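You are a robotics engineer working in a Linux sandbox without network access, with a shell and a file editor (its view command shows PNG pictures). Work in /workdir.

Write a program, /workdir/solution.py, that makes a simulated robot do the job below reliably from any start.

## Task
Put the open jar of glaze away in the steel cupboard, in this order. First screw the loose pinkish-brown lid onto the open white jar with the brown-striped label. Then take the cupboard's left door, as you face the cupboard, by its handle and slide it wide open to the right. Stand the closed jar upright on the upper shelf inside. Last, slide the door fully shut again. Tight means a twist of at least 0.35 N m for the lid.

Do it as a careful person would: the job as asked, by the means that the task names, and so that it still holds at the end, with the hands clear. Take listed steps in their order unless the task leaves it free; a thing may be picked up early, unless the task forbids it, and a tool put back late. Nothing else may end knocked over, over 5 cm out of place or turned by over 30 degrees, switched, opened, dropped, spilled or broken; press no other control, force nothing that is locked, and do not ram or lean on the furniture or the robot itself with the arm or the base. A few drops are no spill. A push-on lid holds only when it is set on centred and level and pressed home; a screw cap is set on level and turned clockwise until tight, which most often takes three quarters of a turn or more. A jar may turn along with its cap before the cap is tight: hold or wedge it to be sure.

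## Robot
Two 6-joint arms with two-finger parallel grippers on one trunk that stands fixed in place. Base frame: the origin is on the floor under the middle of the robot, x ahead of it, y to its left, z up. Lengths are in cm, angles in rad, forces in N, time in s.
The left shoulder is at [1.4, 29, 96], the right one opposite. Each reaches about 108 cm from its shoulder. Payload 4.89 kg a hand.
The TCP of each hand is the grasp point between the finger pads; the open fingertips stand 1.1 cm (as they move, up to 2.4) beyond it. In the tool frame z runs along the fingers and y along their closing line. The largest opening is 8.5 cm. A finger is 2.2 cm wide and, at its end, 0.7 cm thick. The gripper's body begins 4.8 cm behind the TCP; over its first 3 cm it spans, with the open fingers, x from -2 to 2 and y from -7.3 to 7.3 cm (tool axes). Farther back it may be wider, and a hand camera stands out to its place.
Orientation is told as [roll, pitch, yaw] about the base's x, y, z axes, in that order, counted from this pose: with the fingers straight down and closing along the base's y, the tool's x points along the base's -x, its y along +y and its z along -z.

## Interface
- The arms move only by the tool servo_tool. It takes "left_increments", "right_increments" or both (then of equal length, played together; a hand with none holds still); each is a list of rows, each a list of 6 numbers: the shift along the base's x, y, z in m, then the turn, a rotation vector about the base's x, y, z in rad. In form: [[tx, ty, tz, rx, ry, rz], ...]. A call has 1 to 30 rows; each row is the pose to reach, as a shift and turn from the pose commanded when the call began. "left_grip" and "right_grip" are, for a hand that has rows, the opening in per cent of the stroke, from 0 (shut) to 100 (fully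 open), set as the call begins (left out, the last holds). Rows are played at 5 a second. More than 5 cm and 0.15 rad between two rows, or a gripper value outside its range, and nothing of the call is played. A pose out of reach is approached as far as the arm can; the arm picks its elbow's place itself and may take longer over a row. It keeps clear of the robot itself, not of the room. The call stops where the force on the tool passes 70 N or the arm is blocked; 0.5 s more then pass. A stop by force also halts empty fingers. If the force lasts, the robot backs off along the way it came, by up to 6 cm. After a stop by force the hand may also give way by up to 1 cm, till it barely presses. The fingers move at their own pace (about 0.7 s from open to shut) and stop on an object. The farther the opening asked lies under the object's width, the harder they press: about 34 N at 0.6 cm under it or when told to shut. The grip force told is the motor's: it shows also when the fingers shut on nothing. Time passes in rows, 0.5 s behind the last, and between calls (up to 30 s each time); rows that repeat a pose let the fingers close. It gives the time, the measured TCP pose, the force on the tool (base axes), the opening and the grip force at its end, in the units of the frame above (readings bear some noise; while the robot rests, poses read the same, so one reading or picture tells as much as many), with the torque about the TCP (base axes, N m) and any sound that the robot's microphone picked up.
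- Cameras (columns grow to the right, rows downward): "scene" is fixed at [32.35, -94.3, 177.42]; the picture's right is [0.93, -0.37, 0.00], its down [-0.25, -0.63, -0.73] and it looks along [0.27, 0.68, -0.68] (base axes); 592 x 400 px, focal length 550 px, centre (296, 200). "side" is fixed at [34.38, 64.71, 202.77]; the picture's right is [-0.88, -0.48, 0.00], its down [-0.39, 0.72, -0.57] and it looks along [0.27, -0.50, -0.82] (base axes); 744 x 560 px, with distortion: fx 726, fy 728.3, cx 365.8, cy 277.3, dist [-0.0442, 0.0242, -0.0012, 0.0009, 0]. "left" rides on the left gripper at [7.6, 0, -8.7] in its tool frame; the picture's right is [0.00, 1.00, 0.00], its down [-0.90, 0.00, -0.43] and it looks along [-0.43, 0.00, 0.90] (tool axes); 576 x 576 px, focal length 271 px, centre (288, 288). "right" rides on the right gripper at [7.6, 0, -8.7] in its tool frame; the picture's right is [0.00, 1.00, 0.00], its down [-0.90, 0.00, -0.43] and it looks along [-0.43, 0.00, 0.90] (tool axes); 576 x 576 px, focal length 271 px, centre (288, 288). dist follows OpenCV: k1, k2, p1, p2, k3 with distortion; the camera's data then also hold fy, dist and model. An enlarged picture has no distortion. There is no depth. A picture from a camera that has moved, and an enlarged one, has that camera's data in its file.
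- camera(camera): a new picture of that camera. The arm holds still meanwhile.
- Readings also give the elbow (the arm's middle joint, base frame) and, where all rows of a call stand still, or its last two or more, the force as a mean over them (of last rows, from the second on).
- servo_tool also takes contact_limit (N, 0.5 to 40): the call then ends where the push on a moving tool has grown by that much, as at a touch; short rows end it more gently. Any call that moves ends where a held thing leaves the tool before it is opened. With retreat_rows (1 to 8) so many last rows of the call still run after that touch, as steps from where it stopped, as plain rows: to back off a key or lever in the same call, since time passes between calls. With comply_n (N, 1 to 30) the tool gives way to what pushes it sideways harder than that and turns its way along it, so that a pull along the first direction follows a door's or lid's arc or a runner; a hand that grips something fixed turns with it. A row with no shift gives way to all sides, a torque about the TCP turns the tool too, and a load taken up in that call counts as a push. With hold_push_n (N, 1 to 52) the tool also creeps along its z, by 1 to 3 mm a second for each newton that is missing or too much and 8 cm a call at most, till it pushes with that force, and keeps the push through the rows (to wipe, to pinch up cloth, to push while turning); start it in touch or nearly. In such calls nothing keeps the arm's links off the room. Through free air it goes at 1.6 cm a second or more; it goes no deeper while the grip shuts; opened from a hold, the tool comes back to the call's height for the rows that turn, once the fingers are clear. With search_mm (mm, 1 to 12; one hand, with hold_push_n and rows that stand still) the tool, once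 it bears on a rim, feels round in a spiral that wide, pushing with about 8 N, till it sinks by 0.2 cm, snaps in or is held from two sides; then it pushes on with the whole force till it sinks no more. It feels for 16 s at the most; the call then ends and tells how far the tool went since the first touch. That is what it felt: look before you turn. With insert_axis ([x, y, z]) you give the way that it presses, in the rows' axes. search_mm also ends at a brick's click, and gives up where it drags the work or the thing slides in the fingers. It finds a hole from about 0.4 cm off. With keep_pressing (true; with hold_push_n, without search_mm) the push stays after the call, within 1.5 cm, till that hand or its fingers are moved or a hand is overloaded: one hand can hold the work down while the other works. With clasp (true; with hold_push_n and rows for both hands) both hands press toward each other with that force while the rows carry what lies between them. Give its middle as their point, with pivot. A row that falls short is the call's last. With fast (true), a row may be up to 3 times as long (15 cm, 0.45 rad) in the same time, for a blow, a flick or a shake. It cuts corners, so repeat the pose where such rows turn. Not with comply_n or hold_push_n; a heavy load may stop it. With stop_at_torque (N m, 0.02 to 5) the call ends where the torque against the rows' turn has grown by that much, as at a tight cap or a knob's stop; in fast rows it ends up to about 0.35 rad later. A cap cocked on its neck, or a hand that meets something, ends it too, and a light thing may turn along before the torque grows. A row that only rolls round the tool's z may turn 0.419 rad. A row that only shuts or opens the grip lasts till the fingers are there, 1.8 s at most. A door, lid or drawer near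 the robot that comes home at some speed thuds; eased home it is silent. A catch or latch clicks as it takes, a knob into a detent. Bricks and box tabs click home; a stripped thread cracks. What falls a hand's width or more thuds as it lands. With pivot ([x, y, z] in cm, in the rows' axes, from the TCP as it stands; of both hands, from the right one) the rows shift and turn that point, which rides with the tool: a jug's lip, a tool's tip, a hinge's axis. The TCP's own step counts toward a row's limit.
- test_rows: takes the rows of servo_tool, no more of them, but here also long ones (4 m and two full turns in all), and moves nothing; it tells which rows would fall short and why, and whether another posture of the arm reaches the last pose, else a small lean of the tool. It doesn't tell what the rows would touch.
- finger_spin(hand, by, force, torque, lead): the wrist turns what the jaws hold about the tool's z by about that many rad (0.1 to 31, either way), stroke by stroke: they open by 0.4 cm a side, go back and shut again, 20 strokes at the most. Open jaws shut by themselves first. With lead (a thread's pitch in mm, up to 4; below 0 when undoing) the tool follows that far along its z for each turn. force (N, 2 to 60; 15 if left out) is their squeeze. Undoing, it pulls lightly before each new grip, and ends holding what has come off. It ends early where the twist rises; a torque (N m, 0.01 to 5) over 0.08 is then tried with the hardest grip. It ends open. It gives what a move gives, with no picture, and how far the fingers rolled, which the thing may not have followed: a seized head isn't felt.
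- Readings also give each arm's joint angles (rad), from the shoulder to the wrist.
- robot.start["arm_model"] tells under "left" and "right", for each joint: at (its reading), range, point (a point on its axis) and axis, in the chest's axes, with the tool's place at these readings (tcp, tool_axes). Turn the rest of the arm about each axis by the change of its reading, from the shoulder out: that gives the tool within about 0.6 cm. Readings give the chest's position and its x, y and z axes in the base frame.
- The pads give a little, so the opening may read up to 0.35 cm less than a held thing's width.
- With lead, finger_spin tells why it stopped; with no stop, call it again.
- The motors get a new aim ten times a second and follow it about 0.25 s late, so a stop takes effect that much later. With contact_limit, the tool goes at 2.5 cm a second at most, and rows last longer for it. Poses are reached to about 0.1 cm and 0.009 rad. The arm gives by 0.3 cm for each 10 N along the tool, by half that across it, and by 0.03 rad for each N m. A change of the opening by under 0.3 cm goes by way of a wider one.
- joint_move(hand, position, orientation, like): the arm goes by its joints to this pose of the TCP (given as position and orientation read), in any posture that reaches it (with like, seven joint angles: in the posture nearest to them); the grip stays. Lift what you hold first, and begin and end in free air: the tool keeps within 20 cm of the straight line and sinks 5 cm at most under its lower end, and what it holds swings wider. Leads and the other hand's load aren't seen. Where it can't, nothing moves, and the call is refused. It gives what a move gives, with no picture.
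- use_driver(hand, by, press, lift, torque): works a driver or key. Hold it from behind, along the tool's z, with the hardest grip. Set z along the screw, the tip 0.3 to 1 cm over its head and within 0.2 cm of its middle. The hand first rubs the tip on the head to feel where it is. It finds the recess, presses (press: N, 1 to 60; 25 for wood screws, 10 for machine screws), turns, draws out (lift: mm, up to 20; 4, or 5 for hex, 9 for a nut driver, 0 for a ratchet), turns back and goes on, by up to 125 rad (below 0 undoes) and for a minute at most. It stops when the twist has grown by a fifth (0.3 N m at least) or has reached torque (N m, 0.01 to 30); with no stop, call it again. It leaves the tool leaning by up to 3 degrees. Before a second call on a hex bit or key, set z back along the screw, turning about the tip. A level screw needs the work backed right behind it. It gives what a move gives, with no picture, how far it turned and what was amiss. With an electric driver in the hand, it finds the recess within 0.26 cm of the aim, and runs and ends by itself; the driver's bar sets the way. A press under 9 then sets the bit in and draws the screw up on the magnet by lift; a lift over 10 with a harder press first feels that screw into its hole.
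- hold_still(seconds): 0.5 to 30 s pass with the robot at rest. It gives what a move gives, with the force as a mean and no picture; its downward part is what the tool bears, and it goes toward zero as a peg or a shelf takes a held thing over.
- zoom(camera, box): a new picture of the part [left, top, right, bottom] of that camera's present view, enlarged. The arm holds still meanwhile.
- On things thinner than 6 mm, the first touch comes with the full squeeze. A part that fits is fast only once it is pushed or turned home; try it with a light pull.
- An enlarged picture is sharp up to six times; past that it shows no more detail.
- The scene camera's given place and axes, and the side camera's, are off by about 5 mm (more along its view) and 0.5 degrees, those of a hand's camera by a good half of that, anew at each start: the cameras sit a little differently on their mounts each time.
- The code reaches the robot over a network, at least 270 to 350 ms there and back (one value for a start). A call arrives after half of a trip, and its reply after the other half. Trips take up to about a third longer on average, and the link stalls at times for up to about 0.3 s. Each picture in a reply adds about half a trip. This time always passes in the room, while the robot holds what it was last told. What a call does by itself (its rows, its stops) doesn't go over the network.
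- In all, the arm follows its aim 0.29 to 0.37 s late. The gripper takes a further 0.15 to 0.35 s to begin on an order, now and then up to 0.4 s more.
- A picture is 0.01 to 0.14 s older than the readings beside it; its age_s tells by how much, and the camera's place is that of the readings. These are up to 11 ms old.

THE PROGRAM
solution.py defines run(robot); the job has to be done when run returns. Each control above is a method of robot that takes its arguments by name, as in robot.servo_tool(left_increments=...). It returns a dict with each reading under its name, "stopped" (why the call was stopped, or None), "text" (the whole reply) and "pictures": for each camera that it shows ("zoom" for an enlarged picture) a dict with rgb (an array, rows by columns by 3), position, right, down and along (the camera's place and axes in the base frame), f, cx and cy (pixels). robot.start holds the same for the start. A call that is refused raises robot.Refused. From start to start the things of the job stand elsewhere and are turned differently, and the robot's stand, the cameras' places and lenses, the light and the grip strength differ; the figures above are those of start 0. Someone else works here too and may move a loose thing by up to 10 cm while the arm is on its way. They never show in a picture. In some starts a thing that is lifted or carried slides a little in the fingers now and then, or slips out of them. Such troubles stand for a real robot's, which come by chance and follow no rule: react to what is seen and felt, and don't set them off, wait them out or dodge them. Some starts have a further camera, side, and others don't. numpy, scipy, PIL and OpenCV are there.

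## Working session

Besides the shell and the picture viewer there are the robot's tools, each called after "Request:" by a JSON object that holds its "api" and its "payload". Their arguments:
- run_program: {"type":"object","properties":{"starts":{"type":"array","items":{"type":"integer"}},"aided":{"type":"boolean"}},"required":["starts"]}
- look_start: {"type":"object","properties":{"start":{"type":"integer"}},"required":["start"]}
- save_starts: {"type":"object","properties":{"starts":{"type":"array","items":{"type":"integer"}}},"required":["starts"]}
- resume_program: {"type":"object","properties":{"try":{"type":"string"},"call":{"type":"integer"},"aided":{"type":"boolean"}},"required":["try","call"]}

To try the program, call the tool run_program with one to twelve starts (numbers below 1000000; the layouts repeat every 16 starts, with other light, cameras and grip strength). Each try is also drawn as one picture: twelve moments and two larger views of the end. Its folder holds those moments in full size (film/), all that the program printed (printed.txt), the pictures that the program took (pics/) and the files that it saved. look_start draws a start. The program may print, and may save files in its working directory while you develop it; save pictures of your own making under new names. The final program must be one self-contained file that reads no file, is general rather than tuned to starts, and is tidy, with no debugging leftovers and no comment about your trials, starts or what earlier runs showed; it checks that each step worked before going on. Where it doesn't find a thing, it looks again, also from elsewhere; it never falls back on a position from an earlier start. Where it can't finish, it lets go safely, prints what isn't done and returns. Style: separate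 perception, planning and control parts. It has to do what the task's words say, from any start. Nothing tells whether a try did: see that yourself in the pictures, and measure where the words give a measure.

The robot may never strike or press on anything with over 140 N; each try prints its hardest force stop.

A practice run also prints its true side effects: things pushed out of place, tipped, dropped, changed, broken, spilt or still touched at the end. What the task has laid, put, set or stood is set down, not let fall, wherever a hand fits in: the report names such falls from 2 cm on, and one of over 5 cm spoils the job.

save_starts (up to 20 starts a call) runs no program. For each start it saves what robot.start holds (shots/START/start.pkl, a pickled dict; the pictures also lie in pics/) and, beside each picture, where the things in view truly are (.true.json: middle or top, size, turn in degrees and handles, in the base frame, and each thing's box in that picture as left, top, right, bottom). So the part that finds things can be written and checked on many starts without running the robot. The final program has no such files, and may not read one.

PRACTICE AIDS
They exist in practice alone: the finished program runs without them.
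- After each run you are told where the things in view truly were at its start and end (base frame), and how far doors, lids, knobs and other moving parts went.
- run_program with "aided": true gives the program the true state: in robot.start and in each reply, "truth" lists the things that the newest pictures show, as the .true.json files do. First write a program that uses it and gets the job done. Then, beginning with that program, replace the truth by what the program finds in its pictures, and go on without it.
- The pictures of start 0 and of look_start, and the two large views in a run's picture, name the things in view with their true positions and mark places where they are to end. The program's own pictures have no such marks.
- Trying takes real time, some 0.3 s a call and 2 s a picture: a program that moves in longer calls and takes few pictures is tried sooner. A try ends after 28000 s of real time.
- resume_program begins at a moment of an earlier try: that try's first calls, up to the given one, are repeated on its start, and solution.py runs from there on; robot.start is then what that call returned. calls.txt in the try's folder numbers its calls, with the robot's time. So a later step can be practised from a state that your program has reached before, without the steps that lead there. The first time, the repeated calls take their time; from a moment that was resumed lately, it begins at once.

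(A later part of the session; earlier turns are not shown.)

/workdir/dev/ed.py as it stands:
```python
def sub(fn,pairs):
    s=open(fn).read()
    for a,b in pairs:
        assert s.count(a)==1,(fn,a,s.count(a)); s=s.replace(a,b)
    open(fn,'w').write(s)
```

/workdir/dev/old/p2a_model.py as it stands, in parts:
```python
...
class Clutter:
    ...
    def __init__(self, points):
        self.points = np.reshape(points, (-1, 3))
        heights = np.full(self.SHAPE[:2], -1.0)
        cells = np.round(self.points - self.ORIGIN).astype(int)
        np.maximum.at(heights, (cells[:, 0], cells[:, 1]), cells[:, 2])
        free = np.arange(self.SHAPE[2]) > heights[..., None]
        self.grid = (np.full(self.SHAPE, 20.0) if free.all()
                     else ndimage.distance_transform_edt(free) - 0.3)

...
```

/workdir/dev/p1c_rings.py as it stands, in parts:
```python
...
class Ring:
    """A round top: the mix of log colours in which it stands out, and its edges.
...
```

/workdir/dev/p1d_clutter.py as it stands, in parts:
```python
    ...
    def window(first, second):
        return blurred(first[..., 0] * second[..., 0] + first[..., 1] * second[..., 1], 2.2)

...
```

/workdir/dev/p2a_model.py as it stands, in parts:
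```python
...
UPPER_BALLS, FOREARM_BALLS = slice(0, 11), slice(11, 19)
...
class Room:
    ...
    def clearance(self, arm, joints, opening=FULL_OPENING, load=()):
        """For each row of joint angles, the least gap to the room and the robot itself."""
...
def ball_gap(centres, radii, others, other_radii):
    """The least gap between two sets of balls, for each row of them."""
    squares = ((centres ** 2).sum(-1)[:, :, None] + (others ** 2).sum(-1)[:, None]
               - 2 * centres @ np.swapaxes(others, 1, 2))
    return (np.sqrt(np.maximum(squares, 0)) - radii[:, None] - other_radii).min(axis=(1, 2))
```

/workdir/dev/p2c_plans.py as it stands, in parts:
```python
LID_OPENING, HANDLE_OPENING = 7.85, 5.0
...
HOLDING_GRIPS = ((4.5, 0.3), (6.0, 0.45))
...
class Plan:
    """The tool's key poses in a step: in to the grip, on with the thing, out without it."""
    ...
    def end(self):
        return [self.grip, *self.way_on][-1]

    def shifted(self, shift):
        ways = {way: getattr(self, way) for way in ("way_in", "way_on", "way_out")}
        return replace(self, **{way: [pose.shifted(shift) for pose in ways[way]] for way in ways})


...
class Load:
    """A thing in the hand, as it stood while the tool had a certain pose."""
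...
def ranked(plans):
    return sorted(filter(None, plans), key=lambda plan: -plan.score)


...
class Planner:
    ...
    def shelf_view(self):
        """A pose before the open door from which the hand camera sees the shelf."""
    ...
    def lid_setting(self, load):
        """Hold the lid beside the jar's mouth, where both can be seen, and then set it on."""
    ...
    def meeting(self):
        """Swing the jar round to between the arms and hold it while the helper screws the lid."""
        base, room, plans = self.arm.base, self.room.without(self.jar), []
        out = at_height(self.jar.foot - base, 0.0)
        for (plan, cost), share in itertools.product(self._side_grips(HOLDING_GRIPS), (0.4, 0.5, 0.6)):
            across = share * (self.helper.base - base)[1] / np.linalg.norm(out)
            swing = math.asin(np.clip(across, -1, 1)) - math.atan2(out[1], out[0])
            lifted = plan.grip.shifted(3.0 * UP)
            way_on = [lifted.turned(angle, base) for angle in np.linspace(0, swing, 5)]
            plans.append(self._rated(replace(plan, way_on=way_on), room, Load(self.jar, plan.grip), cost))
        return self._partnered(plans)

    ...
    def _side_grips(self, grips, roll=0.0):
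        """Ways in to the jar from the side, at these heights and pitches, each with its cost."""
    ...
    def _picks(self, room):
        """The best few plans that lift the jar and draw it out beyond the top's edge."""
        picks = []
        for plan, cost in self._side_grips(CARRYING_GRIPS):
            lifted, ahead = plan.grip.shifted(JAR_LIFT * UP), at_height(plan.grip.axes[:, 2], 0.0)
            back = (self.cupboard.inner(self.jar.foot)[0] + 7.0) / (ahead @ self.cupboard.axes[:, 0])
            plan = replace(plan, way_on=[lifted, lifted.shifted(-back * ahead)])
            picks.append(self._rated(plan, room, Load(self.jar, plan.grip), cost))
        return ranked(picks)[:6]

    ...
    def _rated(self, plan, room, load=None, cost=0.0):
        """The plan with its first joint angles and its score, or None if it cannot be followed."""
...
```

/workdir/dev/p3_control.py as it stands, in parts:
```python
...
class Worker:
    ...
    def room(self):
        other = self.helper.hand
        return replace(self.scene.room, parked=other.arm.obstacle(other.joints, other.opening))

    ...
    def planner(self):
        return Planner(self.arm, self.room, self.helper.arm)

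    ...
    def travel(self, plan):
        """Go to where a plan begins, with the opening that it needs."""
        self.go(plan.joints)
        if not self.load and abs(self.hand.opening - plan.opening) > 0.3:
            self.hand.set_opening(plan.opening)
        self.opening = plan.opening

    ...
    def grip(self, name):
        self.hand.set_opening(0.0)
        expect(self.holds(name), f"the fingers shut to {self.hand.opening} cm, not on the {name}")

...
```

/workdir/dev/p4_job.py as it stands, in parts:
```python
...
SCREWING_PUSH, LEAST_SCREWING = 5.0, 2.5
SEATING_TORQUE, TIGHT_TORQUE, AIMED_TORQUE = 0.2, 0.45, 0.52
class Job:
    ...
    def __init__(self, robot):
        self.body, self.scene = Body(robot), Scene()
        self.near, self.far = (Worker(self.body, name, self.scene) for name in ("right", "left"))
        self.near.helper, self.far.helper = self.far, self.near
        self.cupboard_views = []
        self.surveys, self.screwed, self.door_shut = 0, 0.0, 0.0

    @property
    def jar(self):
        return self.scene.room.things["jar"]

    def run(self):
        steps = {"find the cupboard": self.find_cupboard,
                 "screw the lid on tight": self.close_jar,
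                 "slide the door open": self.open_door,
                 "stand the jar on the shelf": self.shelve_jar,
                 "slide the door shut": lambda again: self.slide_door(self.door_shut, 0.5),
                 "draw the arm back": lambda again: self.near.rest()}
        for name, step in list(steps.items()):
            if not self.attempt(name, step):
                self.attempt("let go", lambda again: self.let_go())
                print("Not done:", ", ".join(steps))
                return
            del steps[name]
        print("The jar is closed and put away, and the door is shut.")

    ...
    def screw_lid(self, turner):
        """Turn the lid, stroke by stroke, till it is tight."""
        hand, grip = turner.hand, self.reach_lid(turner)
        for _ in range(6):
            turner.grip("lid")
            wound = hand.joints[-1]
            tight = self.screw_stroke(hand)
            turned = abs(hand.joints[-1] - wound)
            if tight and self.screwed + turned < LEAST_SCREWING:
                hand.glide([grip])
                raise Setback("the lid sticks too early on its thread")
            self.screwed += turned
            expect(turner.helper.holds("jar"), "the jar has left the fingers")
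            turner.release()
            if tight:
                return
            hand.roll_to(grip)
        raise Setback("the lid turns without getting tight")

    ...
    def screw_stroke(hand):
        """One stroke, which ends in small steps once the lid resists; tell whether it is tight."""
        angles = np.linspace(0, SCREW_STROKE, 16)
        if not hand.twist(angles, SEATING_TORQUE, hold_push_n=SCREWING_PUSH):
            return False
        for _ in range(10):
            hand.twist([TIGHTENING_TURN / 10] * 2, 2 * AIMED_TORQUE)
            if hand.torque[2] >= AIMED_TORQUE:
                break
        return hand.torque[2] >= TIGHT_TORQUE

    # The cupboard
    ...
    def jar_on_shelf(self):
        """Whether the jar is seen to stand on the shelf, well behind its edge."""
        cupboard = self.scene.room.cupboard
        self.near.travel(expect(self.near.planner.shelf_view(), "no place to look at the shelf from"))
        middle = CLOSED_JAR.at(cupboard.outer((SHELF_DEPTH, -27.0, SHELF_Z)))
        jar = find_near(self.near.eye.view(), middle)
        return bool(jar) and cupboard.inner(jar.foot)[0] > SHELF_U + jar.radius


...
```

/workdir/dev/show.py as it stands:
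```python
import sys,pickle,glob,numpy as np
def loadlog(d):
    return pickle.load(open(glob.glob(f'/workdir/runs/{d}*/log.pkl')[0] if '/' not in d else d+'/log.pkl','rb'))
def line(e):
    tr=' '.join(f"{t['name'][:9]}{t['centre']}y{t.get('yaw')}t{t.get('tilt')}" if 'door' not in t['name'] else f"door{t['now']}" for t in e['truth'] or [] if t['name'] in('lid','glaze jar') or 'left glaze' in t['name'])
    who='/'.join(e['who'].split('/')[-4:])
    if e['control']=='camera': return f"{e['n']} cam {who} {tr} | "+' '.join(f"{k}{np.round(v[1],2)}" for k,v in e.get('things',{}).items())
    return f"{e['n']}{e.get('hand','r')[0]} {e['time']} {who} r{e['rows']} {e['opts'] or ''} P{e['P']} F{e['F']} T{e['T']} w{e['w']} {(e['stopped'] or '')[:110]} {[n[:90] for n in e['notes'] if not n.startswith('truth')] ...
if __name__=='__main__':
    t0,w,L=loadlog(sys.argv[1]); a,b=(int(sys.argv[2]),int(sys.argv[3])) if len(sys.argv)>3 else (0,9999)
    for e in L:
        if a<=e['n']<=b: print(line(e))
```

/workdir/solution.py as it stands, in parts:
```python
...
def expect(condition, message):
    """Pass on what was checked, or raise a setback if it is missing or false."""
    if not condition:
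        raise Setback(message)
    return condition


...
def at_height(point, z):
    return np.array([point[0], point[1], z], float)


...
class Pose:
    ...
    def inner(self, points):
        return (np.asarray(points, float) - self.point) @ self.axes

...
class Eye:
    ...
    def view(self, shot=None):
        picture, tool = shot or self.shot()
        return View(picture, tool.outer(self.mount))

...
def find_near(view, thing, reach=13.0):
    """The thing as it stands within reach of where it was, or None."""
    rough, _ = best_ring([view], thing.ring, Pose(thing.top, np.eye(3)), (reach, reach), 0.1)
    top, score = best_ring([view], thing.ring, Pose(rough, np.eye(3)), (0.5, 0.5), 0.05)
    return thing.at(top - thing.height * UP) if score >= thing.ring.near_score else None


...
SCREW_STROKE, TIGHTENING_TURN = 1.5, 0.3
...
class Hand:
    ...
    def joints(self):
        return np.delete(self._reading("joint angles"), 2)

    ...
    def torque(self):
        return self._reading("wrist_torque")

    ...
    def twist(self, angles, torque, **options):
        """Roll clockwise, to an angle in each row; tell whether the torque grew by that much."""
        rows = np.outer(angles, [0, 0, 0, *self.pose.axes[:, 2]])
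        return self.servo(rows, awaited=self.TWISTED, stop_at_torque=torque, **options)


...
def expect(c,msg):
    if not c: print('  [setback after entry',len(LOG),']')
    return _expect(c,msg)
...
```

```bash
cd /workdir/dev; cat > t56.py <<'E'
from show import *
import os
for d in sorted(sum([glob.glob(f'/workdir/runs/{p}*') for p in sys.argv[1:]],[])):
    if not os.path.exists(d+'/log.pkl'): continue
    t0,w,L=loadlog(d); out=[]; big=0
    for a,b in zip(L,L[1:]):
        if a['control']=='camera' and 'things' in a:
            for k in a['things']:
                if k in b['things']:
                    s=np.linalg.norm((a['things'][k][1]-b['things'][k][1])[:2]); big=max(big,s)
                    if s>0.9: out.append((a['n'],'/'.join(a['who'].split('/')[-3:]),k,round(s,1)))
    print(d.split('/')[-1],round(big,2),out)
E
python3 t56.py 031 032 033 034
```

```text
031_start1000 0.32 []
031_start1001 0.5 []
031_start1002 0.39 []
031_start1003 0.28 []
031_start1004 0.4 []
031_start1005 0.35 []
031_start1006 0.22 []
031_start1007 0.55 []
031_start1008 0.33 []
031_start1009 0.37 []
031_start1010 0.37 []
031_start1011 0.74 []
032_start1000 0.99 [(117, 'shelve_jar/move_jar', 'jar', np.float64(1.0))]
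032_start1004 0.44 []
032_start1011 0.28 []
032_start1012 0.67 []
032_start1013 0.12 []
032_start1014 0.36 []
033_start1015 0.52 []
033_start1016 0.67 []
033_start1017 0.45 []
033_start1018 0.24 []
033_start1019 0.24 []
033_start1020 0.48 []
033_start1021 0.41 []
033_start1022 0.75 []
033_start1023 0.43 []
033_start1024 0.33 []
033_start1025 0.35 []
033_start1026 0.5 []
034_start1027 0.34 []
034_start1028 0.31 []
034_start1029 0.4 []
034_start1030 0.36 []
034_start1031 0.35 []
034_start1032 0.46 []
034_start1033 0.38 []
034_start1034 0.27 []
034_start1035 0.3 []
034_start1036 0.43 []
034_start1037 0.91 [(13, 'set_lid_on/take/approach', 'lid', np.float64(0.9))]
034_start1038 0.32 []
```

```bash
cd /workdir/dev; cat > t57.py <<'E'
from show import *
import os,collections
by=collections.defaultdict(list)
for d in sorted(sum([glob.glob(f'/workdir/runs/{p}*') for p in sys.argv[1:]],[])):
    if not os.path.exists(d+'/log.pkl'): continue
    t0,w,L=loadlog(d); s=int(d.split('start')[-1])
    e=next(e for e in L if e.get('things'))
    by[s%16].append((s,*[tuple(np.round(e['things'][k][1][:2],1).tolist()) for k in ('jar','lid')]))
for k in sorted(by): print(k,by[k])
E
python3 t57.py 031 032 033 034
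```

```text
0 [(1008, (86.5, -15.1), (87.2, -27.2)), (1024, (86.5, -14.9), (87.3, -27.0))]
1 [(1009, (85.0, -26.4), (97.3, -32.1)), (1025, (84.8, -26.4), (97.2, -32.1))]
2 [(1010, (63.5, 88.3), (73.5, 70.7)), (1026, (63.9, 88.7), (73.8, 71.0))]
3 [(1011, (98.8, -26.6), (97.2, -37.0)), (1011, (98.8, -26.6), (97.2, -37.1)), (1027, (99.0, -26.6), (97.3, -37.1))]
4 [(1012, (80.8, -18.5), (92.5, -32.3)), (1028, (80.6, -18.4), (92.2, -32.2))]
5 [(1013, (74.0, -16.0), (87.1, -27.0)), (1029, (73.9, -16.0), (87.0, -27.0))]
6 [(1014, (78.1, -8.1), (87.3, -32.1)), (1030, (78.0, -8.0), (87.3, -31.9))]
7 [(1015, (83.2, -25.9), (72.5, -32.1)), (1031, (82.5, -25.8), (72.0, -32.0))]
8 [(1000, (85.4, -17.9), (92.1, -32.0)), (1000, (85.4, -17.9), (92.1, -32.0)), (1016, (85.6, -18.2), (92.3, -32.4)), (1032, (85.6, -18.0), (92.2, -32.2))]
9 [(1001, (85.1, -13.5), (87.4, -32.3)), (1017, (85.0, -13.3), (87.4, -32.0)), (1033, (85.0, -13.3), (87.3, -32.1))]
10 [(1002, (78.0, -14.7), (87.3, -32.1)), (1018, (78.0, -14.6), (87.0, -32.0)), (1034, (78.0, -14.7), (87.3, -32.1))]
11 [(1003, (65.0, -29.3), (77.2, -27.1)), (1019, (64.9, -29.4), (77.1, -27.1)), (1035, (64.9, -29.4), (77.0, -27.1))]
12 [(1004, (88.8, -5.3), (72.0, -32.0)), (1004, (88.8, -5.3), (71.9, -32.0)), (1020, (89.1, -5.2), (72.2, -32.0)), (1036, (89.4, -5.1), (72.3, -31.9))]
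13 [(1005, (78.0, -24.6), (92.2, -27.2)), (1021, (78.0, -24.4), (92.2, -26.9)), (1037, (78.2, -24.9), (92.6, -27.4))]
14 [(1006, (85.6, -19.3), (77.1, -36.8)), (1022, (85.7, -19.6), (77.4, -37.4)), (1038, (85.5, -19.3), (77.1, -36.9))]
15 [(1007, (80.5, -12.9), (92.5, -37.1)), (1023, (80.4, -13.1), (92.2, -37.3))]
```

```bash
cd /workdir/dev; cat p1b_cupboard.py p1d_clutter.py p2a_model.py p2b_route.py; cat build.sh
```

```text
def cupboard_edges():
    """Short strokes (first and last points) along the straight edges of the shut cupboard."""
    far, seam = -TOP_WIDTH, POST_V[1] - DOOR_WIDTH
    lines = [((0, 0, z), (0, far, z), 30) for z in (TOP_Z, APRON_Z)]
    lines += [((0, v, TOP_Z), (TOP_DEPTH, v, TOP_Z), 20) for v in (0, far)]
    lines += [((TOP_DEPTH, 0, TOP_Z), (TOP_DEPTH, far, TOP_Z), 20),
              ((FRONT_U, POST_V[1], SILL_Z), (FRONT_U, far - POST_V[1], SILL_Z), 15)]
    lines += [((FRONT_U, v, SILL_Z), (FRONT_U, v, LINTEL_Z - 4), 14)
              for v in (*POST_V, seam, far - POST_V[0], far - POST_V[1])]
    points = [np.linspace(start, end, count + 1) for start, end, count in lines]
    return (np.concatenate([line[:-1] for line in points]),
            np.concatenate([line[1:] for line in points]))


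def edge_scores(views, tolerance, strokes):
    """A function that tells how well the strokes fit the views with the cupboard at some places.

    A place is the middle of the front edge and, scaled to about as many cm, the heading.
    """
    fields = [edge_field(view, tolerance) for view in views]
    u, v, z = np.moveaxis(np.stack(strokes) + (0, TOP_WIDTH / 2, 0), -1, 0)

    def scores(places):
        x, y, heading = (places / (1, 1, TOP_DEPTH)).T[:, :, None, None]
        points = np.stack([x + u * np.cos(heading) - v * np.sin(heading),
                           y + u * np.sin(heading) + v * np.cos(heading), z + 0 * x], axis=-1)
        total = 0.0
        for view, edges in zip(views, fields):
            first, last = np.moveaxis(view.project(points), 1, 0)
            doubled = 2 * np.arctan2(*(last - first).T[::-1]).T
            seen = look_up(edges, (first + last) / 2, 0.0)
            total -= (seen[..., 0] * np.cos(doubled) + seen[..., 1] * np.sin(doubled)).mean(axis=1)
        return total / len(views)

    return scores


def front_guesses(view):
    """Rows of places that would put the top's front edge on a straight line in the view."""
    grey = np.clip(1.5 * view.rgb.mean(axis=-1), 0, 255).astype(np.uint8)
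    segments = cv2.createLineSegmentDetector().detect(grey)[0].reshape(-1, 2, 2)
    segments = segments[np.argsort(-np.linalg.norm(segments[:, 1] - segments[:, 0], axis=1))[:60]]
    for first, last in view.on_plane(segments, TOP_Z)[..., :2]:
        length, middle = np.linalg.norm(last - first), (first + last) / 2
        inward = (last - first)[::-1] * (1, -1) / length
        inward *= np.sign(inward @ middle)
        if 8.0 < length < 1.1 * TOP_WIDTH and 30.0 < inward @ middle < 120.0:
            slides = np.arange(-TOP_WIDTH / 2, TOP_WIDTH / 2, 2.0)[:, None] * inward[::-1] * (-1, 1)
            heading = math.atan2(inward[1], inward[0]) * TOP_DEPTH
            yield np.column_stack([middle + slides, np.full(len(slides), heading)])


def fit_cupboard(views, guess=None):
    """The cupboard's axes, near a guess or anywhere before the robot, and the score of the fit."""
    rough, fine = (edge_scores(views, tolerance, cupboard_edges()) for tolerance in (2.5, 1.0))
    if guess is None:
        rated = [(rough(places), places) for view in views for places in front_guesses(view)]
        rated.sort(key=lambda entry: -entry[0].max())
        starts = [climb(rough, places[scores.argmax()], (1.5, 1.0, 0.6, 0.4))[0]
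                  for scores, places in rated[:12]]
    else:
        shifts = 0.5 * np.array(list(itertools.product(range(-8, 9), range(-8, 9), range(-3, 4))))
        places = shifts + (*guess.outer((0, -TOP_WIDTH / 2, 0))[:2], guess.heading * TOP_DEPTH)
        starts = places[np.argsort(-rough(places))[:12]]
    fits = [climb(fine, start, (0.3, 0.15, 0.05)) for start in starts]
    (x, y, heading), score = max(fits, key=lambda fit: fit[1], default=(np.zeros(3), 0.0))
    middle = Pose(np.array([x, y, 0.0]), turn(UP, heading / TOP_DEPTH))
    return middle.shifted(middle.axes[:, 1] * TOP_WIDTH / 2), score


def pattern(view):
    """The fine pattern of a view in brightness and in colour."""
    logs = np.log(view.rgb + 20.0)
    mixes = np.dstack([logs.mean(axis=-1), 0.5 * (logs[..., 0] - logs[..., 2])])
    return blurred(mixes, 1.0) - blurred(mixes, 3.0)


def beside(view, things):
    """The pixels of a view that show none of these things."""
    mask = np.ones(view.rgb.shape[:2], np.uint8)
    for thing in things:
        rim = (thing.radius + 1.5) * np.array([level(angle) for angle in all_round(16)])
        corners = view.project(np.concatenate([thing.foot + rim, thing.top + UP + rim]))
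        cv2.fillConvexPoly(mask, cv2.convexHull(corners.astype(np.int32)), 0)
    return mask > 0


def find_clutter(views, cupboard, things):
    """Points (cupboard axes) of whatever stands on the top beside these things.

    They are where the first view's edges show in the other views too.
    """
    def window(first, second):
        return blurred(first[..., 0] * second[..., 0] + first[..., 1] * second[..., 1], 2.2)

    own, *others = map(pattern, views)
    pixels = np.dstack(np.meshgrid(np.arange(own.shape[1]), np.arange(own.shape[0])))
    camera = views[0].frame.point
    rays = (views[0].on_plane(pixels, TOP_Z) - camera) / (TOP_Z - camera[2])
    heights = TOP_Z + np.arange(-6.0, 20.0, 0.5)
    energy = window(own, own)
    best, best_z = np.zeros_like(energy), np.zeros_like(energy)
    for z in heights:
        points = camera + rays * (z - camera[2])
        seen = [view.sample(points, image, 0.0) for view, image in zip(views[1:], others)]
        matches = [2 * window(own, other) / (energy + window(other, other) + 1e-4) for other in seen]
        match = 1.2 * np.mean(matches, axis=0) - 0.2 * np.min(matches, axis=0)
        best_z[match > best] = z
        best = np.maximum(best, match)
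    steepness = np.linalg.norm(np.dstack(slopes(own)), axis=-1)
    sure = ((steepness > 0.6 * cv2.dilate(steepness, np.ones((13, 13))))
            & (best > 0.7) & (best_z > TOP_Z + 1.7) & (best_z < heights[-2])
            & beside(views[0], things))
    points = cupboard.inner(camera + rays[sure] * (best_z[sure, None] - camera[2]))
    on_top = (points[:, :2] > (1.0, 1.0 - TOP_WIDTH)) & (points[:, :2] < (TOP_DEPTH - 2.0, -1.0))
    return points[on_top.all(axis=1)]


# ----------------------------------------------------------------------------
# Planning: the arms' kinematics, the room's clearance and the choice of paths
# ----------------------------------------------------------------------------

UPPER_ARM, FOREARM, WRIST_SIDE, WRIST_LINK, HAND_LENGTH = 42.5, 39.2, 13.4, 10.0, 24.21
ELBOW, WRIST = 2, 4


class Arm:
    """One arm's kinematics, with the elbow up and the wrist bent as at the start."""

    def __init__(self, name, start):
        model = start["arm_model"][name]
        self.name = name
        self.side = math.copysign(1.0, model["axis"][0][2])
        self.base = np.add(start["chest position"], model["point"][0])
        ranges = np.delete(model["range"], 2, axis=0)
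        self.low, self.high = ranges[:, 0] + 0.1, ranges[:, 1] - 0.1
        self.low[[ELBOW, WRIST]] = 0.2, 0.35
        self.high[WRIST] = 2.44

    def links(self, joints):
        """The places and directions along the arm for rows of joint angles."""
        q = np.atleast_2d(joints)
        ahead, inward = self._plane(self.side * q[:, 0])

        def leaning(angle):
            return np.sin(angle)[:, None] * ahead + np.cos(angle)[:, None] * UP

        lean = q[:, 1] + q[:, 2] - q[:, 3] + math.pi / 2
        link = leaning(lean)
        elbow = self.base + UPPER_ARM * leaning(q[:, 1])
        wrist = elbow + FOREARM * leaning(q[:, 1] + q[:, 2])
        z = np.cos(q[:, 4:5]) * inward + np.sin(q[:, 4:5]) * leaning(lean + math.pi / 2)
        x = -np.cos(q[:, 5:6]) * link - np.sin(q[:, 5:6]) * self.side * np.cross(z, link)
        tcp = wrist + WRIST_SIDE * inward + WRIST_LINK * link + HAND_LENGTH * z
        return inward, elbow, wrist, link, tcp, np.stack([x, np.cross(z, x), z], axis=-1)

    def poses(self, joints):
        return list(map(Pose, *self.links(joints)[-2:]))

    def solve(self, poses):
        """Joint angles for a run of poses, or None if the arm cannot follow it."""
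        axes = np.array([pose.axes for pose in poses])
        x, z = axes[:, :, 0], axes[:, :, 2]
        centre = np.array([pose.point for pose in poses]) - HAND_LENGTH * z - self.base
        distance = np.hypot(centre[:, 0], centre[:, 1])
        if distance.min() < WRIST_SIDE + 3.0:
            return None
        heading = (np.arctan2(centre[:, 1], centre[:, 0])
                   - self.side * np.arcsin(WRIST_SIDE / distance))
        ahead, inward = self._plane(heading)
        bend = np.arccos(np.clip((z * inward).sum(1), -1, 1))
        lean = np.arctan2((z * ahead).sum(1), z[:, 2]) - math.pi / 2
        link = np.sin(lean)[:, None] * ahead + np.cos(lean)[:, None] * UP
        wrist = centre - WRIST_LINK * link
        out, up = (wrist * ahead).sum(1), wrist[:, 2]
        cosine = (out ** 2 + up ** 2 - UPPER_ARM ** 2 - FOREARM ** 2) / (2 * UPPER_ARM * FOREARM)
        elbow = np.arccos(np.clip(cosine, -1, 1))
        shoulder = np.arctan2(out, up) - np.arctan2(FOREARM * np.sin(elbow),
                                                    UPPER_ARM + FOREARM * np.cos(elbow))
        pitch = (shoulder + elbow + math.pi / 2 - lean - self.low[3]) % math.tau + self.low[3]
        roll = np.arctan2(self.side * (np.cross(x, link) * z).sum(1), -(link * x).sum(1))
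        q = np.column_stack([self.side * heading, shoulder, elbow, pitch, bend, roll])
        smooth = len(q) < 2 or np.abs(np.diff(q, axis=0)).max() < 0.45
        return q if smooth and self.allows(q) else None

    def allows(self, joints):
        """Whether joint angles lie within the ranges, and the arm is not folded onto itself."""
        q = np.atleast_2d(joints)
        out = (UPPER_ARM * np.sin(q[:, 1]) + FOREARM * np.sin(q[:, 1] + q[:, 2])
               + WRIST_LINK * np.cos(q[:, 1] + q[:, 2] - q[:, 3]))
        unfolded = (out > 12.0) & (q[:, ELBOW] < 1.87 + 0.33 * q[:, 3])
        return bool(np.all(q >= self.low) and np.all(q <= self.high) and np.all(unfolded))

    def balls(self, joints, opening, load=()):
        """Balls that cover the arm, the hand and its load: centres and radii."""
        inward, elbow, wrist, link, tcp, axes = self.links(joints)
        shoulder = self.base + 13.8 * inward
        corner = wrist + WRIST_SIDE * inward
        centre = corner + WRIST_LINK * link
        rods = [(shoulder + 0.25 * (elbow - self.base), elbow + 13.8 * inward, 5.2, 7),
                (elbow + 15.5 * inward, elbow + inward, 6.4, 4),
                (elbow + 0.7 * inward, wrist + 0.7 * inward, 4.4, 10),
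                (wrist - 2.0 * inward, corner, 4.5, 5),
                (corner - 2.5 * link, centre, 4.5, 4),
                (centre - 2.5 * axes[:, :, 2], tcp - 13.0 * axes[:, :, 2], 4.3, 5)]
        centres = [np.linspace(a, b, count, axis=1) for a, b, _, count in rods]
        radii = [np.full(count, radius) for _, _, radius, count in rods]
        hand = np.array(hand_balls(opening) + list(load))
        centres.append(tcp[:, None] + np.einsum("nij,kj->nki", axes, hand[:, :3]))
        return np.concatenate(centres, axis=1), np.concatenate(radii + [hand[:, 3]])

    def obstacle(self, joints, opening):
        """The balls that the other arm keeps out of; the robot wants more room round the links."""
        centres, radii = self.balls(joints, opening)
        radii[:HAND_BALLS.start] += 2.0
        radii[UPPER_BALLS] += 3.0
        return centres, radii

    def _plane(self, heading):
        cos, sin, zero = np.cos(heading), np.sin(heading), np.zeros_like(heading)
        return np.column_stack([cos, sin, zero]), self.side * np.column_stack([-sin, cos, zero])


UPPER_BALLS, FOREARM_BALLS = slice(0, 11), slice(11, 19)
WRIST_BALLS, HAND_BALLS, FINGER_BALLS = slice(26, None), slice(35, None), slice(39, None)


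def hand_balls(opening):
    """Balls (x, y, z, radius) in tool axes that cover the gripper and its camera."""
    half, tip = opening / 2, fingertip_reach(opening)
    balls = [(0, 0, -9.8, 4.0), (7.9, 0, -10.2, 2.2), (5.0, 0, -11.5, 1.6), (-4.0, 0, -10.7, 2.3)]
    for side in (-1, 1):
        balls += [(0, side * (half + 0.3), tip - 1.0, 1.0), (0, side * (half + 0.7), tip - 2.7, 1.2),
                  (0, side * (half + 1.4), tip - 4.6, 1.6), (0, side * (half / 2 + 3.3), -6.3, 2.0),
                  (0, side * 2.2, -6.9, 2.2)]
    return balls


def box_distance(points, low, high):
    """The distance of points from an upright box, negative inside it."""
    beyond = np.maximum(np.subtract(low, points), np.subtract(points, high))
    return np.linalg.norm(np.maximum(beyond, 0), axis=-1) + np.minimum(beyond.max(axis=-1), 0)


def post_distance(points, foot, radius, height):
    """The distance of points from an upright cylinder, negative inside it."""
    out = np.linalg.norm(points[..., :2] - foot[:2], axis=-1) - radius
    up = np.abs(points[..., 2] - foot[2] - height / 2) - height / 2
    return np.hypot(np.maximum(out, 0), np.maximum(up, 0)) + np.minimum(np.maximum(out, up), 0)


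class Clutter:
    """The distance from whatever stands on the cupboard's top, in its axes.

    Glass hardly shows in the pictures, so the top counts as full behind a given depth.
    """

    ORIGIN = np.array([-15.0, -TOP_WIDTH - 15.0, TOP_Z])
    SHAPE = (int(TOP_DEPTH) + 30, int(TOP_WIDTH) + 30, 40)

    def __init__(self, points=(), depth=0.0):
        self.points = np.reshape(points, (-1, 3))
        heights = np.full(self.SHAPE[:2], -1.0)
        heights[15 + int(min(depth, TOP_DEPTH - 5)):-15, 15:-15] = 15.0
        cells = np.round(self.points - self.ORIGIN).astype(int)
        np.maximum.at(heights, (cells[:, 0], cells[:, 1]), cells[:, 2])
        self.grid = ndimage.distance_transform_edt(np.arange(self.SHAPE[2]) > heights[..., None]) - 0.3

    def distance(self, points):
        index = points - self.ORIGIN
        inside = np.clip(index, 0, np.subtract(self.SHAPE, 1))
        near = ndimage.map_coordinates(self.grid, np.moveaxis(inside, -1, 0), order=1)
        return np.hypot(np.maximum(near, 0), np.linalg.norm(index - inside, axis=-1))


@dataclass(frozen=True)
class Room:
    """Everything that an arm has to keep clear of."""

    cupboard: Pose
    clutter: Clutter
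    things: dict = field(default_factory=dict)
    door: float = 0.0
    parked: tuple = ()
    handle: bool = True

    def having(self, thing):
        return replace(self, things={**self.things, thing.name: thing})

    def without(self, thing):
        others = {name: other for name, other in self.things.items() if name != thing.name}
        return replace(self, things=others)

    def distance(self, points, leeway=0.0):
        """The distance of points from the room; for each, the top and shelf lie lower by its leeway."""
        local = self.cupboard.inner(points)
        left, right = POST_V[0], -TOP_WIDTH - POST_V[0]
        supports = [((0, -TOP_WIDTH, APRON_Z), (TOP_DEPTH, 0, TOP_Z)),
                    ((SHELF_U - 1, right, 0), (TOP_DEPTH, left, SHELF_Z))]
        boxes = [((FRONT_U - 1, right, LINTEL_Z), (TOP_DEPTH, left, APRON_Z)),
                 ((FRONT_U, POST_V[1], 0), (TOP_DEPTH, left, APRON_Z)),
                 ((FRONT_U, right, 0), (TOP_DEPTH, POST_V[1] - self.door, APRON_Z)),
                 ((-300, -300, 0), (TOP_DEPTH, -TOP_WIDTH - 35, TOP_Z + 10))]
        bars = [-TOP_WIDTH - HANDLE[1]] + [HANDLE[1] - self.door] * self.handle
        boxes += [((HANDLE[0] - 0.7, v - 1, HANDLE[2] - 7), (FRONT_U, v + 1, HANDLE[2] + 7))
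                  for v in bars]
        gaps = [box_distance(local, *box) for box in boxes]
        gaps += [box_distance(local + np.multiply.outer(leeway, UP), *box) for box in supports]
        gaps += [self.clutter.distance(local), TOP_DEPTH - local[..., 0], 55.0 - local[..., 1]]
        gaps += [post_distance(points, thing.foot, thing.radius, thing.height)
                 for thing in self.things.values()]
        return np.min(gaps, axis=0)

    def clearance(self, arm, joints, opening=FULL_OPENING, load=()):
        """For each row of joint angles, the least gap to the room and the robot itself."""
        centres, radii = arm.balls(joints, opening, load)
        stand = [box_distance(centres, (-13, -57, 73), (17, 57, 80)),
                 post_distance(centres, (0, 0, 0), 8.0, 80.0),
                 post_distance(centres, (-8, 0, 0), 4.0, 150.0),
                 np.linalg.norm(centres - (-4.0, 0.0, 155.0), axis=-1) - 10.0]
        leeway = np.where(np.arange(len(radii)) >= FINGER_BALLS.start, 3.0, 0.0)
        gaps = [(np.min(stand + [self.distance(centres, leeway)], axis=0) - radii).min(axis=1)]
        own = WRIST_BALLS
        base = post_distance(centres[:, own], arm.base - 16.0 * UP, 7.0, 24.0)
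        gaps.append((base - radii[own]).min(axis=1))
        gaps.append(ball_gap(centres[:, own], radii[own], centres[:, UPPER_BALLS], radii[UPPER_BALLS]))
        gaps.append(ball_gap(centres[:, HAND_BALLS], radii[HAND_BALLS],
                             centres[:, FOREARM_BALLS], radii[FOREARM_BALLS]) + 1.5)
        if self.parked:
            gaps.append(ball_gap(centres, radii, *self.parked))
        return np.min(gaps, axis=0)


def ball_gap(centres, radii, others, other_radii):
    """The least gap between two sets of balls, for each row of them."""
    squares = ((centres ** 2).sum(-1)[:, :, None] + (others ** 2).sum(-1)[:, None]
               - 2 * centres @ np.swapaxes(others, 1, 2))
    return (np.sqrt(np.maximum(squares, 0)) - radii[:, None] - other_radii).min(axis=(1, 2))


REST = np.array([-0.9, -0.5, 1.7, 1.2, math.pi / 2, 0.0])
JOINT_WEIGHTS = np.array([1.0, 1.0, 0.7, 0.4, 0.35, 0.15])


def joint_distance(first, second):
    return np.linalg.norm((first - second) * JOINT_WEIGHTS, axis=-1)


def joint_line(start, end, step=0.025):
    return np.linspace(start, end, 2 + int(joint_distance(start, end) / step))


class Router:
    """Finds a clear way through an arm's joint space: two trees grow toward each other."""

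    MARGIN, ATTEMPTS = 4.0, 1200

    def __init__(self, room, arm, start, goal, opening, load=()):
        self.arm, self.gaps = arm, lambda joints: room.clearance(arm, joints, opening, load)
        self.ends = np.array([np.clip(start, arm.low, arm.high), goal])
        self.end_gaps = self.gaps(self.ends)
        self.random = np.random.default_rng(0)

    def corners(self):
        """The joint angles at the corners of the way, or None."""
        start, goal = self.ends
        if self._clear(start, goal):
            return [start, goal]
        trees = [[[start]], [[goal]]]
        for attempt in range(self.ATTEMPTS):
            grown, other = trees[attempt % 2], trees[1 - attempt % 2]
            aim = (start + (goal - start) * self.random.random()
                   + self.random.normal(size=6) * (0.3 + min(1.0, attempt / 400)))
            branch = min(grown, key=lambda way: joint_distance(way[-1], aim))
            stride = self.random.uniform(0.1, 0.5) / joint_distance(branch[-1], aim)
            corner = branch[-1] + (aim - branch[-1]) * min(1.0, stride)
            if not self._clear(branch[-1], corner):
                continue
            grown.append(branch + [corner])
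            meeting = min(other, key=lambda way: joint_distance(way[-1], corner))
            if self._clear(corner, meeting[-1]):
                way = grown[-1] + meeting[::-1]
                return self._shortened(way[::-1] if attempt % 2 else way)
        return None

    def _clear(self, start, end):
        """Whether a straight joint move keeps the margin, which is less near a tight end."""
        line = joint_line(start, end)
        if not self.arm.allows(line):
            return False
        needed = np.full(len(line), self.MARGIN)
        for joints, gap in zip(self.ends, self.end_gaps):
            needed = np.minimum(needed, gap - 0.3 + 8.0 * joint_distance(line, joints))
        return bool(np.all(self.gaps(line) >= needed))

    def _shortened(self, way):
        for _ in range(40):
            if len(way) < 3:
                break
            i, j = sorted(self.random.choice(len(way) - 1, 2, replace=False))
            first, second = (way[k] + (way[k + 1] - way[k]) * self.random.random() for k in (i, j))
            if self._clear(first, second):
                way = way[:i + 1] + [first, second] + way[j + 1:]
        return way
#!/bin/bash
cd /workdir/dev
cat p0_head.py p1a_view.py p1b_cupboard.py p1c_rings.py p1d_clutter.py p1e_eye.py p2a_model.py p2b_route.py p2c_plans.py p3_control.py p4_job.py > ../solution.py
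if [ "$1" = debug ]; then echo "EXTRA_LOOKS=${2:-0}" >> ../solution.py; cat p9_debug.py >> ../solution.py; [ -n "$3" ] && cat $3 >> ../solution.py; fi
python3 -c "import ast;ast.parse(open('/workdir/solution.py').read())"; wc -l ../solution.py
```

```bash
cd /workdir/dev; python3 - <<'E'
from ed import sub
sub('p4_job.py',[('''        self.surveys, self.screwed, self.door_shut = 0, 0.0, 0.0
''','''        self.surveys, self.door_shut = 0, 0.0
        self.screwed, self.lid_torque = 0.0, 0.0
'''),('''        print("The jar is closed and put away, and the door is shut.")''',
'''        print(f"The lid is tight ({self.lid_torque:.2f} N m), the jar stands on the shelf "
              "and the door is shut.")'''),
('''            tight = self.screw_stroke(hand)
            turned = abs(hand.joints[-1] - wound)
''','''            self.lid_torque = self.screw_stroke(hand)
            tight, turned = self.lid_torque >= TIGHT_TORQUE, abs(hand.joints[-1] - wound)
'''),
('''        """One stroke, which ends in small steps once the lid resists; tell whether it is tight."""
        angles = np.linspace(0, SCREW_STROKE, 16)
        if not hand.twist(angles, SEATING_TORQUE, hold_push_n=SCREWING_PUSH):
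            return False
''','''        """One stroke, which ends in small steps once the lid resists; give the torque reached."""
        angles = np.linspace(0, SCREW_STROKE, 16)
        if not hand.twist(angles, SEATING_TORQUE, hold_push_n=SCREWING_PUSH):
            return 0.0
'''),
('''        return hand.torque[2] >= TIGHT_TORQUE
''','''        return hand.torque[2]
''')])
E
./build.sh; grep -n '.\{101,\}' p[0-4]*.py | awk -F: '{l=$0; sub(/^[^:]*:[^:]*:/,"",l); print $1":"$2":"length(l)": "l}'
python3 - <<'E'
import ast,re,collections
src=open('/workdir/solution.py').read(); t=ast.parse(src)
names=set()
for n in ast.walk(t):
    if isinstance(n,(ast.FunctionDef,ast.ClassDef)): names.add(n.name)
    elif isinstance(n,ast.Name) and isinstance(n.ctx,ast.Store): names.add(n.id)
    elif isinstance(n,ast.Attribute) and isinstance(n.ctx,ast.Store): names.add(n.attr)
    elif isinstance(n,ast.arg): names.add(n.arg)
    elif isinstance(n,ast.alias): names.add(n.asname or n.name)
print('used once:',[n for n in names if len(re.findall(r'\b'+n+r'\b',src))<2])
print([l for l in src.split('\n') if re.search(r'open\(|pickle|truth|debug|trial|start \d',l)])
E
```

```text
1629 ../solution.py
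p1a_view.py:30:101:         return self.frame.point + rays * (z - self.frame.point[2]) / np.minimum(rays[..., 2:], -1e-3)
p1a_view.py:88:104:     lines = [(np.linspace(first, last, 12), 0.04 * np.array(outward)) for first, last, outward in edges]
p1c_rings.py:25:102: JAR_MOUTH = Ring(mix=(0.3, 0.4, 0.3), edges=((2.61, 0.3, 0.0), (2.61, 0.33, 1.6), (2.86, -0.37, 0.0)),
p1c_rings.py:78:102:     spans = [cell * np.arange(-count, count + 1) for count in (np.add(reach, 4.0) / cell).astype(int)]
p1d_clutter.py:38:101:         matches = [2 * window(own, other) / (energy + window(other, other) + 1e-4) for other in seen]
p2a_model.py:117:101:         balls += [(0, side * (half + 0.3), tip - 1.0, 1.0), (0, side * (half + 0.7), tip - 2.7, 1.2),
p2a_model.py:151:103:         self.grid = ndimage.distance_transform_edt(np.arange(self.SHAPE[2]) > heights[..., None]) - 0.3
p2a_model.py:179:104:         """The distance of points from the room; for each, the top and shelf lie lower by its leeway."""
p2a_model.py:210:103:         gaps.append(ball_gap(centres[:, own], radii[own], centres[:, UPPER_BALLS], radii[UPPER_BALLS]))
p2c_plans.py:113:101:         return next((plan for plan in ranked(plans) if self.lid_setting(Load(lid, plan.grip))), None)
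p2c_plans.py:146:103:         for (plan, cost), share in itertools.product(self._side_grips(HOLDING_GRIPS), (0.4, 0.5, 0.6)):
p2c_plans.py:151:106:             plans.append(self._rated(replace(plan, way_on=way_on), room, Load(self.jar, plan.grip), cost))
p2c_plans.py:209:101:             plan = Plan([grip.shifted(outward), grip], [end], [end.shifted(outward)], HANDLE_OPENING)
p2c_plans.py:234:103:         return [feet[index] for index in np.argsort(-merits)[:20] if gaps[index] > self.jar.radius + 2]
p2c_plans.py:250:101:             back = (self.cupboard.inner(self.jar.foot)[0] + 7.0) / (ahead @ self.cupboard.axes[:, 0])
p2c_plans.py:262:102:             plans.append(partner and replace(hold, partner=partner, score=hold.score + partner.score))
p3_control.py:277:103:         gaps = [-math.inf if joints is None else self.room.clearance(self.arm, joints, hand.opening)[0]
p4_job.py:150:101:             near.travel(expect(near.planner.lid_setting(near.load), "the lid cannot get to the jar"))
p4_job.py:289:102:         self.near.travel(expect(self.near.planner.shelf_view(), "no place to look at the shelf from"))
used once: []
[]
```

```bash
cd /workdir/dev; python3 - <<'E'
from ed import sub
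sub('p1a_view.py',[
('''        return self.frame.point + rays * (z - self.frame.point[2]) / np.minimum(rays[..., 2:], -1e-3)
''','''        camera = self.frame.point
        return camera + rays * (z - camera[2]) / np.minimum(rays[..., 2:], -1e-3)
'''),
('''    lines = [(np.linspace(first, last, 12), 0.04 * np.array(outward)) for first, last, outward in edges]
''','''    lines = [(np.linspace(first, last, 12), 0.04 * np.array(outward))
             for first, last, outward in edges]
''')])
sub('p1c_rings.py',[
('''JAR_MOUTH = Ring(mix=(0.3, 0.4, 0.3), edges=((2.61, 0.3, 0.0), (2.61, 0.33, 1.6), (2.86, -0.37, 0.0)),
''','''JAR_MOUTH = Ring(mix=(0.3, 0.4, 0.3),
                 edges=((2.61, 0.3, 0.0), (2.61, 0.33, 1.6), (2.86, -0.37, 0.0)),
'''),
('''    spans = [cell * np.arange(-count, count + 1) for count in (np.add(reach, 4.0) / cell).astype(int)]
    x, y = np.meshgrid(*spans)
''','''    counts = (np.add(reach, 4.0) / cell).astype(int)
    x, y = np.meshgrid(*(cell * np.arange(-count, count + 1) for count in counts))
''')])
sub('p1d_clutter.py',[
('''        matches = [2 * window(own, other) / (energy + window(other, other) + 1e-4) for other in seen]
''','''        matches = [2 * window(own, other) / (energy + window(other, other) + 1e-4)
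                   for other in seen]
''')])
sub('p2a_model.py',[
('''        balls += [(0, side * (half + 0.3), tip - 1.0, 1.0), (0, side * (half + 0.7), tip - 2.7, 1.2),
                  (0, side * (half + 1.4), tip - 4.6, 1.6), (0, side * (half / 2 + 3.3), -6.3, 2.0),
''','''        balls += [(0, side * (half + 0.3), tip - 1.0, 1.0),
                  (0, side * (half + 0.7), tip - 2.7, 1.2),
                  (0, side * (half + 1.4), tip - 4.6, 1.6),
                  (0, side * (half / 2 + 3.3), -6.3, 2.0),
'''),
('''        self.grid = ndimage.distance_transform_edt(np.arange(self.SHAPE[2]) > heights[..., None]) - 0.3
''','''        free = np.arange(self.SHAPE[2]) > heights[..., None]
        self.grid = ndimage.distance_transform_edt(free) - 0.3
'''),
('''"""The distance of points from the room; for each, the top and shelf lie lower by its leeway."""''',
 '''"""The distance of points from the room, with the top and shelf lowered by their leeway."""'''),
('''        gaps.append(ball_gap(centres[:, own], radii[own], centres[:, UPPER_BALLS], radii[UPPER_BALLS]))
''','''        gaps.append(ball_gap(centres[:, own], radii[own],
                             centres[:, UPPER_BALLS], radii[UPPER_BALLS]))
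''')])
sub('p2c_plans.py',[
('''        return next((plan for plan in ranked(plans) if self.lid_setting(Load(lid, plan.grip))), None)
''','''        fitting = (plan for plan in ranked(plans) if self.lid_setting(Load(lid, plan.grip)))
        return next(fitting, None)
'''),
('''        out = at_height(self.jar.foot - base, 0.0)
        for (plan, cost), share in itertools.product(self._side_grips(HOLDING_GRIPS), (0.4, 0.5, 0.6)):
''','''        out, grips = at_height(self.jar.foot - base, 0.0), self._side_grips(HOLDING_GRIPS)
        for (plan, cost), share in itertools.product(grips, (0.4, 0.5, 0.6)):
'''),
('''            plans.append(self._rated(replace(plan, way_on=way_on), room, Load(self.jar, plan.grip), cost))
''','''            plan = replace(plan, way_on=way_on)
            plans.append(self._rated(plan, room, Load(self.jar, plan.grip), cost))
'''),
('''            plan = Plan([grip.shifted(outward), grip], [end], [end.shifted(outward)], HANDLE_OPENING)
''','''            plan = Plan([grip.shifted(outward), grip], [end], [end.shifted(outward)],
                        HANDLE_OPENING)
'''),
('''        return [feet[index] for index in np.argsort(-merits)[:20] if gaps[index] > self.jar.radius + 2]
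''','''        best = np.argsort(-merits)[:20]
        return [feet[index] for index in best if gaps[index] > self.jar.radius + 2]
'''),
('''        picks = []
''','''        picks, depth = [], self.cupboard.inner(self.jar.foot)[0]
'''),
('''            back = (self.cupboard.inner(self.jar.foot)[0] + 7.0) / (ahead @ self.cupboard.axes[:, 0])
''','''            back = (depth + 7.0) / (ahead @ self.cupboard.axes[:, 0])
'''),
('''            plans.append(partner and replace(hold, partner=partner, score=hold.score + partner.score))
''','''            if partner:
                plans.append(replace(hold, partner=partner, score=hold.score + partner.score))
''')])
sub('p3_control.py',[
('''        gaps = [-math.inf if joints is None else self.room.clearance(self.arm, joints, hand.opening)[0]
                for joints in solved]
''','''        gaps = [-math.inf if joints is None
                else self.room.clearance(self.arm, joints, hand.opening)[0] for joints in solved]
''')])
sub('p4_job.py',[
('''            near.travel(expect(near.planner.lid_setting(near.load), "the lid cannot get to the jar"))
''','''            plan = expect(near.planner.lid_setting(near.load), "the lid cannot get to the jar")
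            near.travel(plan)
'''),
('''        cupboard = self.scene.room.cupboard
        self.near.travel(expect(self.near.planner.shelf_view(), "no place to look at the shelf from"))
''','''        near, cupboard = self.near, self.scene.room.cupboard
        near.travel(expect(near.planner.shelf_view(), "no place to look at the shelf from"))
'''),
('''        jar = find_near(self.near.eye.view(), middle)
''','''        jar = find_near(near.eye.view(), middle)
''')])
E
./build.sh; grep -c '.\{101,\}' ../solution.py; timeout 550 python3 story.py plain 2>&1 | tail -22 | cut -c1-200
```

```text
1643 ../solution.py
0
0 [ 16. -45.] stage 2.9 [  8. -45.] lid 2.6 set 2.9 hold 5.1 screw 2.8 open 1.4 shelf 2.7 dip0.00 shut 1.4 6s
1 [  5. -51.] lid 1.9 set 3.0 hold 5.1 screw 2.7 open 1.3 shelf 1.4 dip0.00 shut 1.3 5s
2 [ 23. -37.] stage 1.1 [  8. -48.] lid 3.0 set 3.0 meet 3.3 screw 1.0 open 1.2 shelf 2.3 dip0.00 shut 1.2 22s
3 [ 19. -47.] stage 2.4 [  6. -51.] lid 1.1 set 3.0 hold 3.3 screw 2.6 open 1.4 shelf 2.0 dip-0.00 shut 1.4 5s
4 [  6. -43.] lid 2.6 set 2.9 hold 5.9 screw 2.9 open 1.4 shelf 2.4 dip0.00 shut 1.4 6s
5 [  4. -46.] lid 2.6 set 3.0 hold 5.9 screw 3.0 open 1.4 shelf 2.7 dip0.00 shut 1.4 6s
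6 [  8. -33.] lid 2.6 set 2.9 hold 4.9 screw 2.6 open 1.4 shelf 2.8 dip0.00 shut 1.4 7s
7 [ 28. -51.] stage 1.0 [  8. -48.] lid 3.0 set 3.0 hold 4.8 screw 3.0 open 0.5 shelf 0.8 dip0.50 shut 0.5 12s
8 [ 11. -43.] stage 2.8 [  6. -48.] lid 2.6 set 3.0 hold 5.8 screw 3.0 open 1.4 shelf 2.4 dip0.00 shut 1.4 8s
9 [ 15. -38.] stage 2.9 [  8. -39.] lid 2.6 set 3.0 hold 5.1 screw 2.8 open 1.4 shelf 2.8 dip0.00 shut 1.4 8s
10 [  8. -40.] lid 2.6 set 3.0 hold 5.1 screw 2.8 open 1.4 shelf 2.8 dip0.00 shut 1.4 7s
11 [  5. -59.] lid 3.0 set 3.0 hold 5.8 screw 2.9 open 1.3 shelf 2.8 dip-0.00 shut 1.3 6s
12 [ 34. -30.] stage 0.5 [  8. -33.] lid 3.0 set 2.9 hold 5.1 screw 2.8 open 0.5 shelf 0.7 dip0.50 shut 0.5 12s
13 [  3. -55.] lid 2.6 set 3.0 hold 5.9 screw 3.0 open 1.2 shelf 1.9 dip0.00 shut 1.2 6s
14 [ 26. -39.] stage 2.2 [  8. -39.] lid 3.0 set 2.9 hold 5.1 screw 2.8 open 1.2 shelf 2.8 dip0.00 shut 1.2 7s
15 [  5. -33.] lid 2.6 set 2.9 hold 5.7 screw 2.7 open 1.4 shelf 2.7 dip0.00 shut 1.4 6s
```

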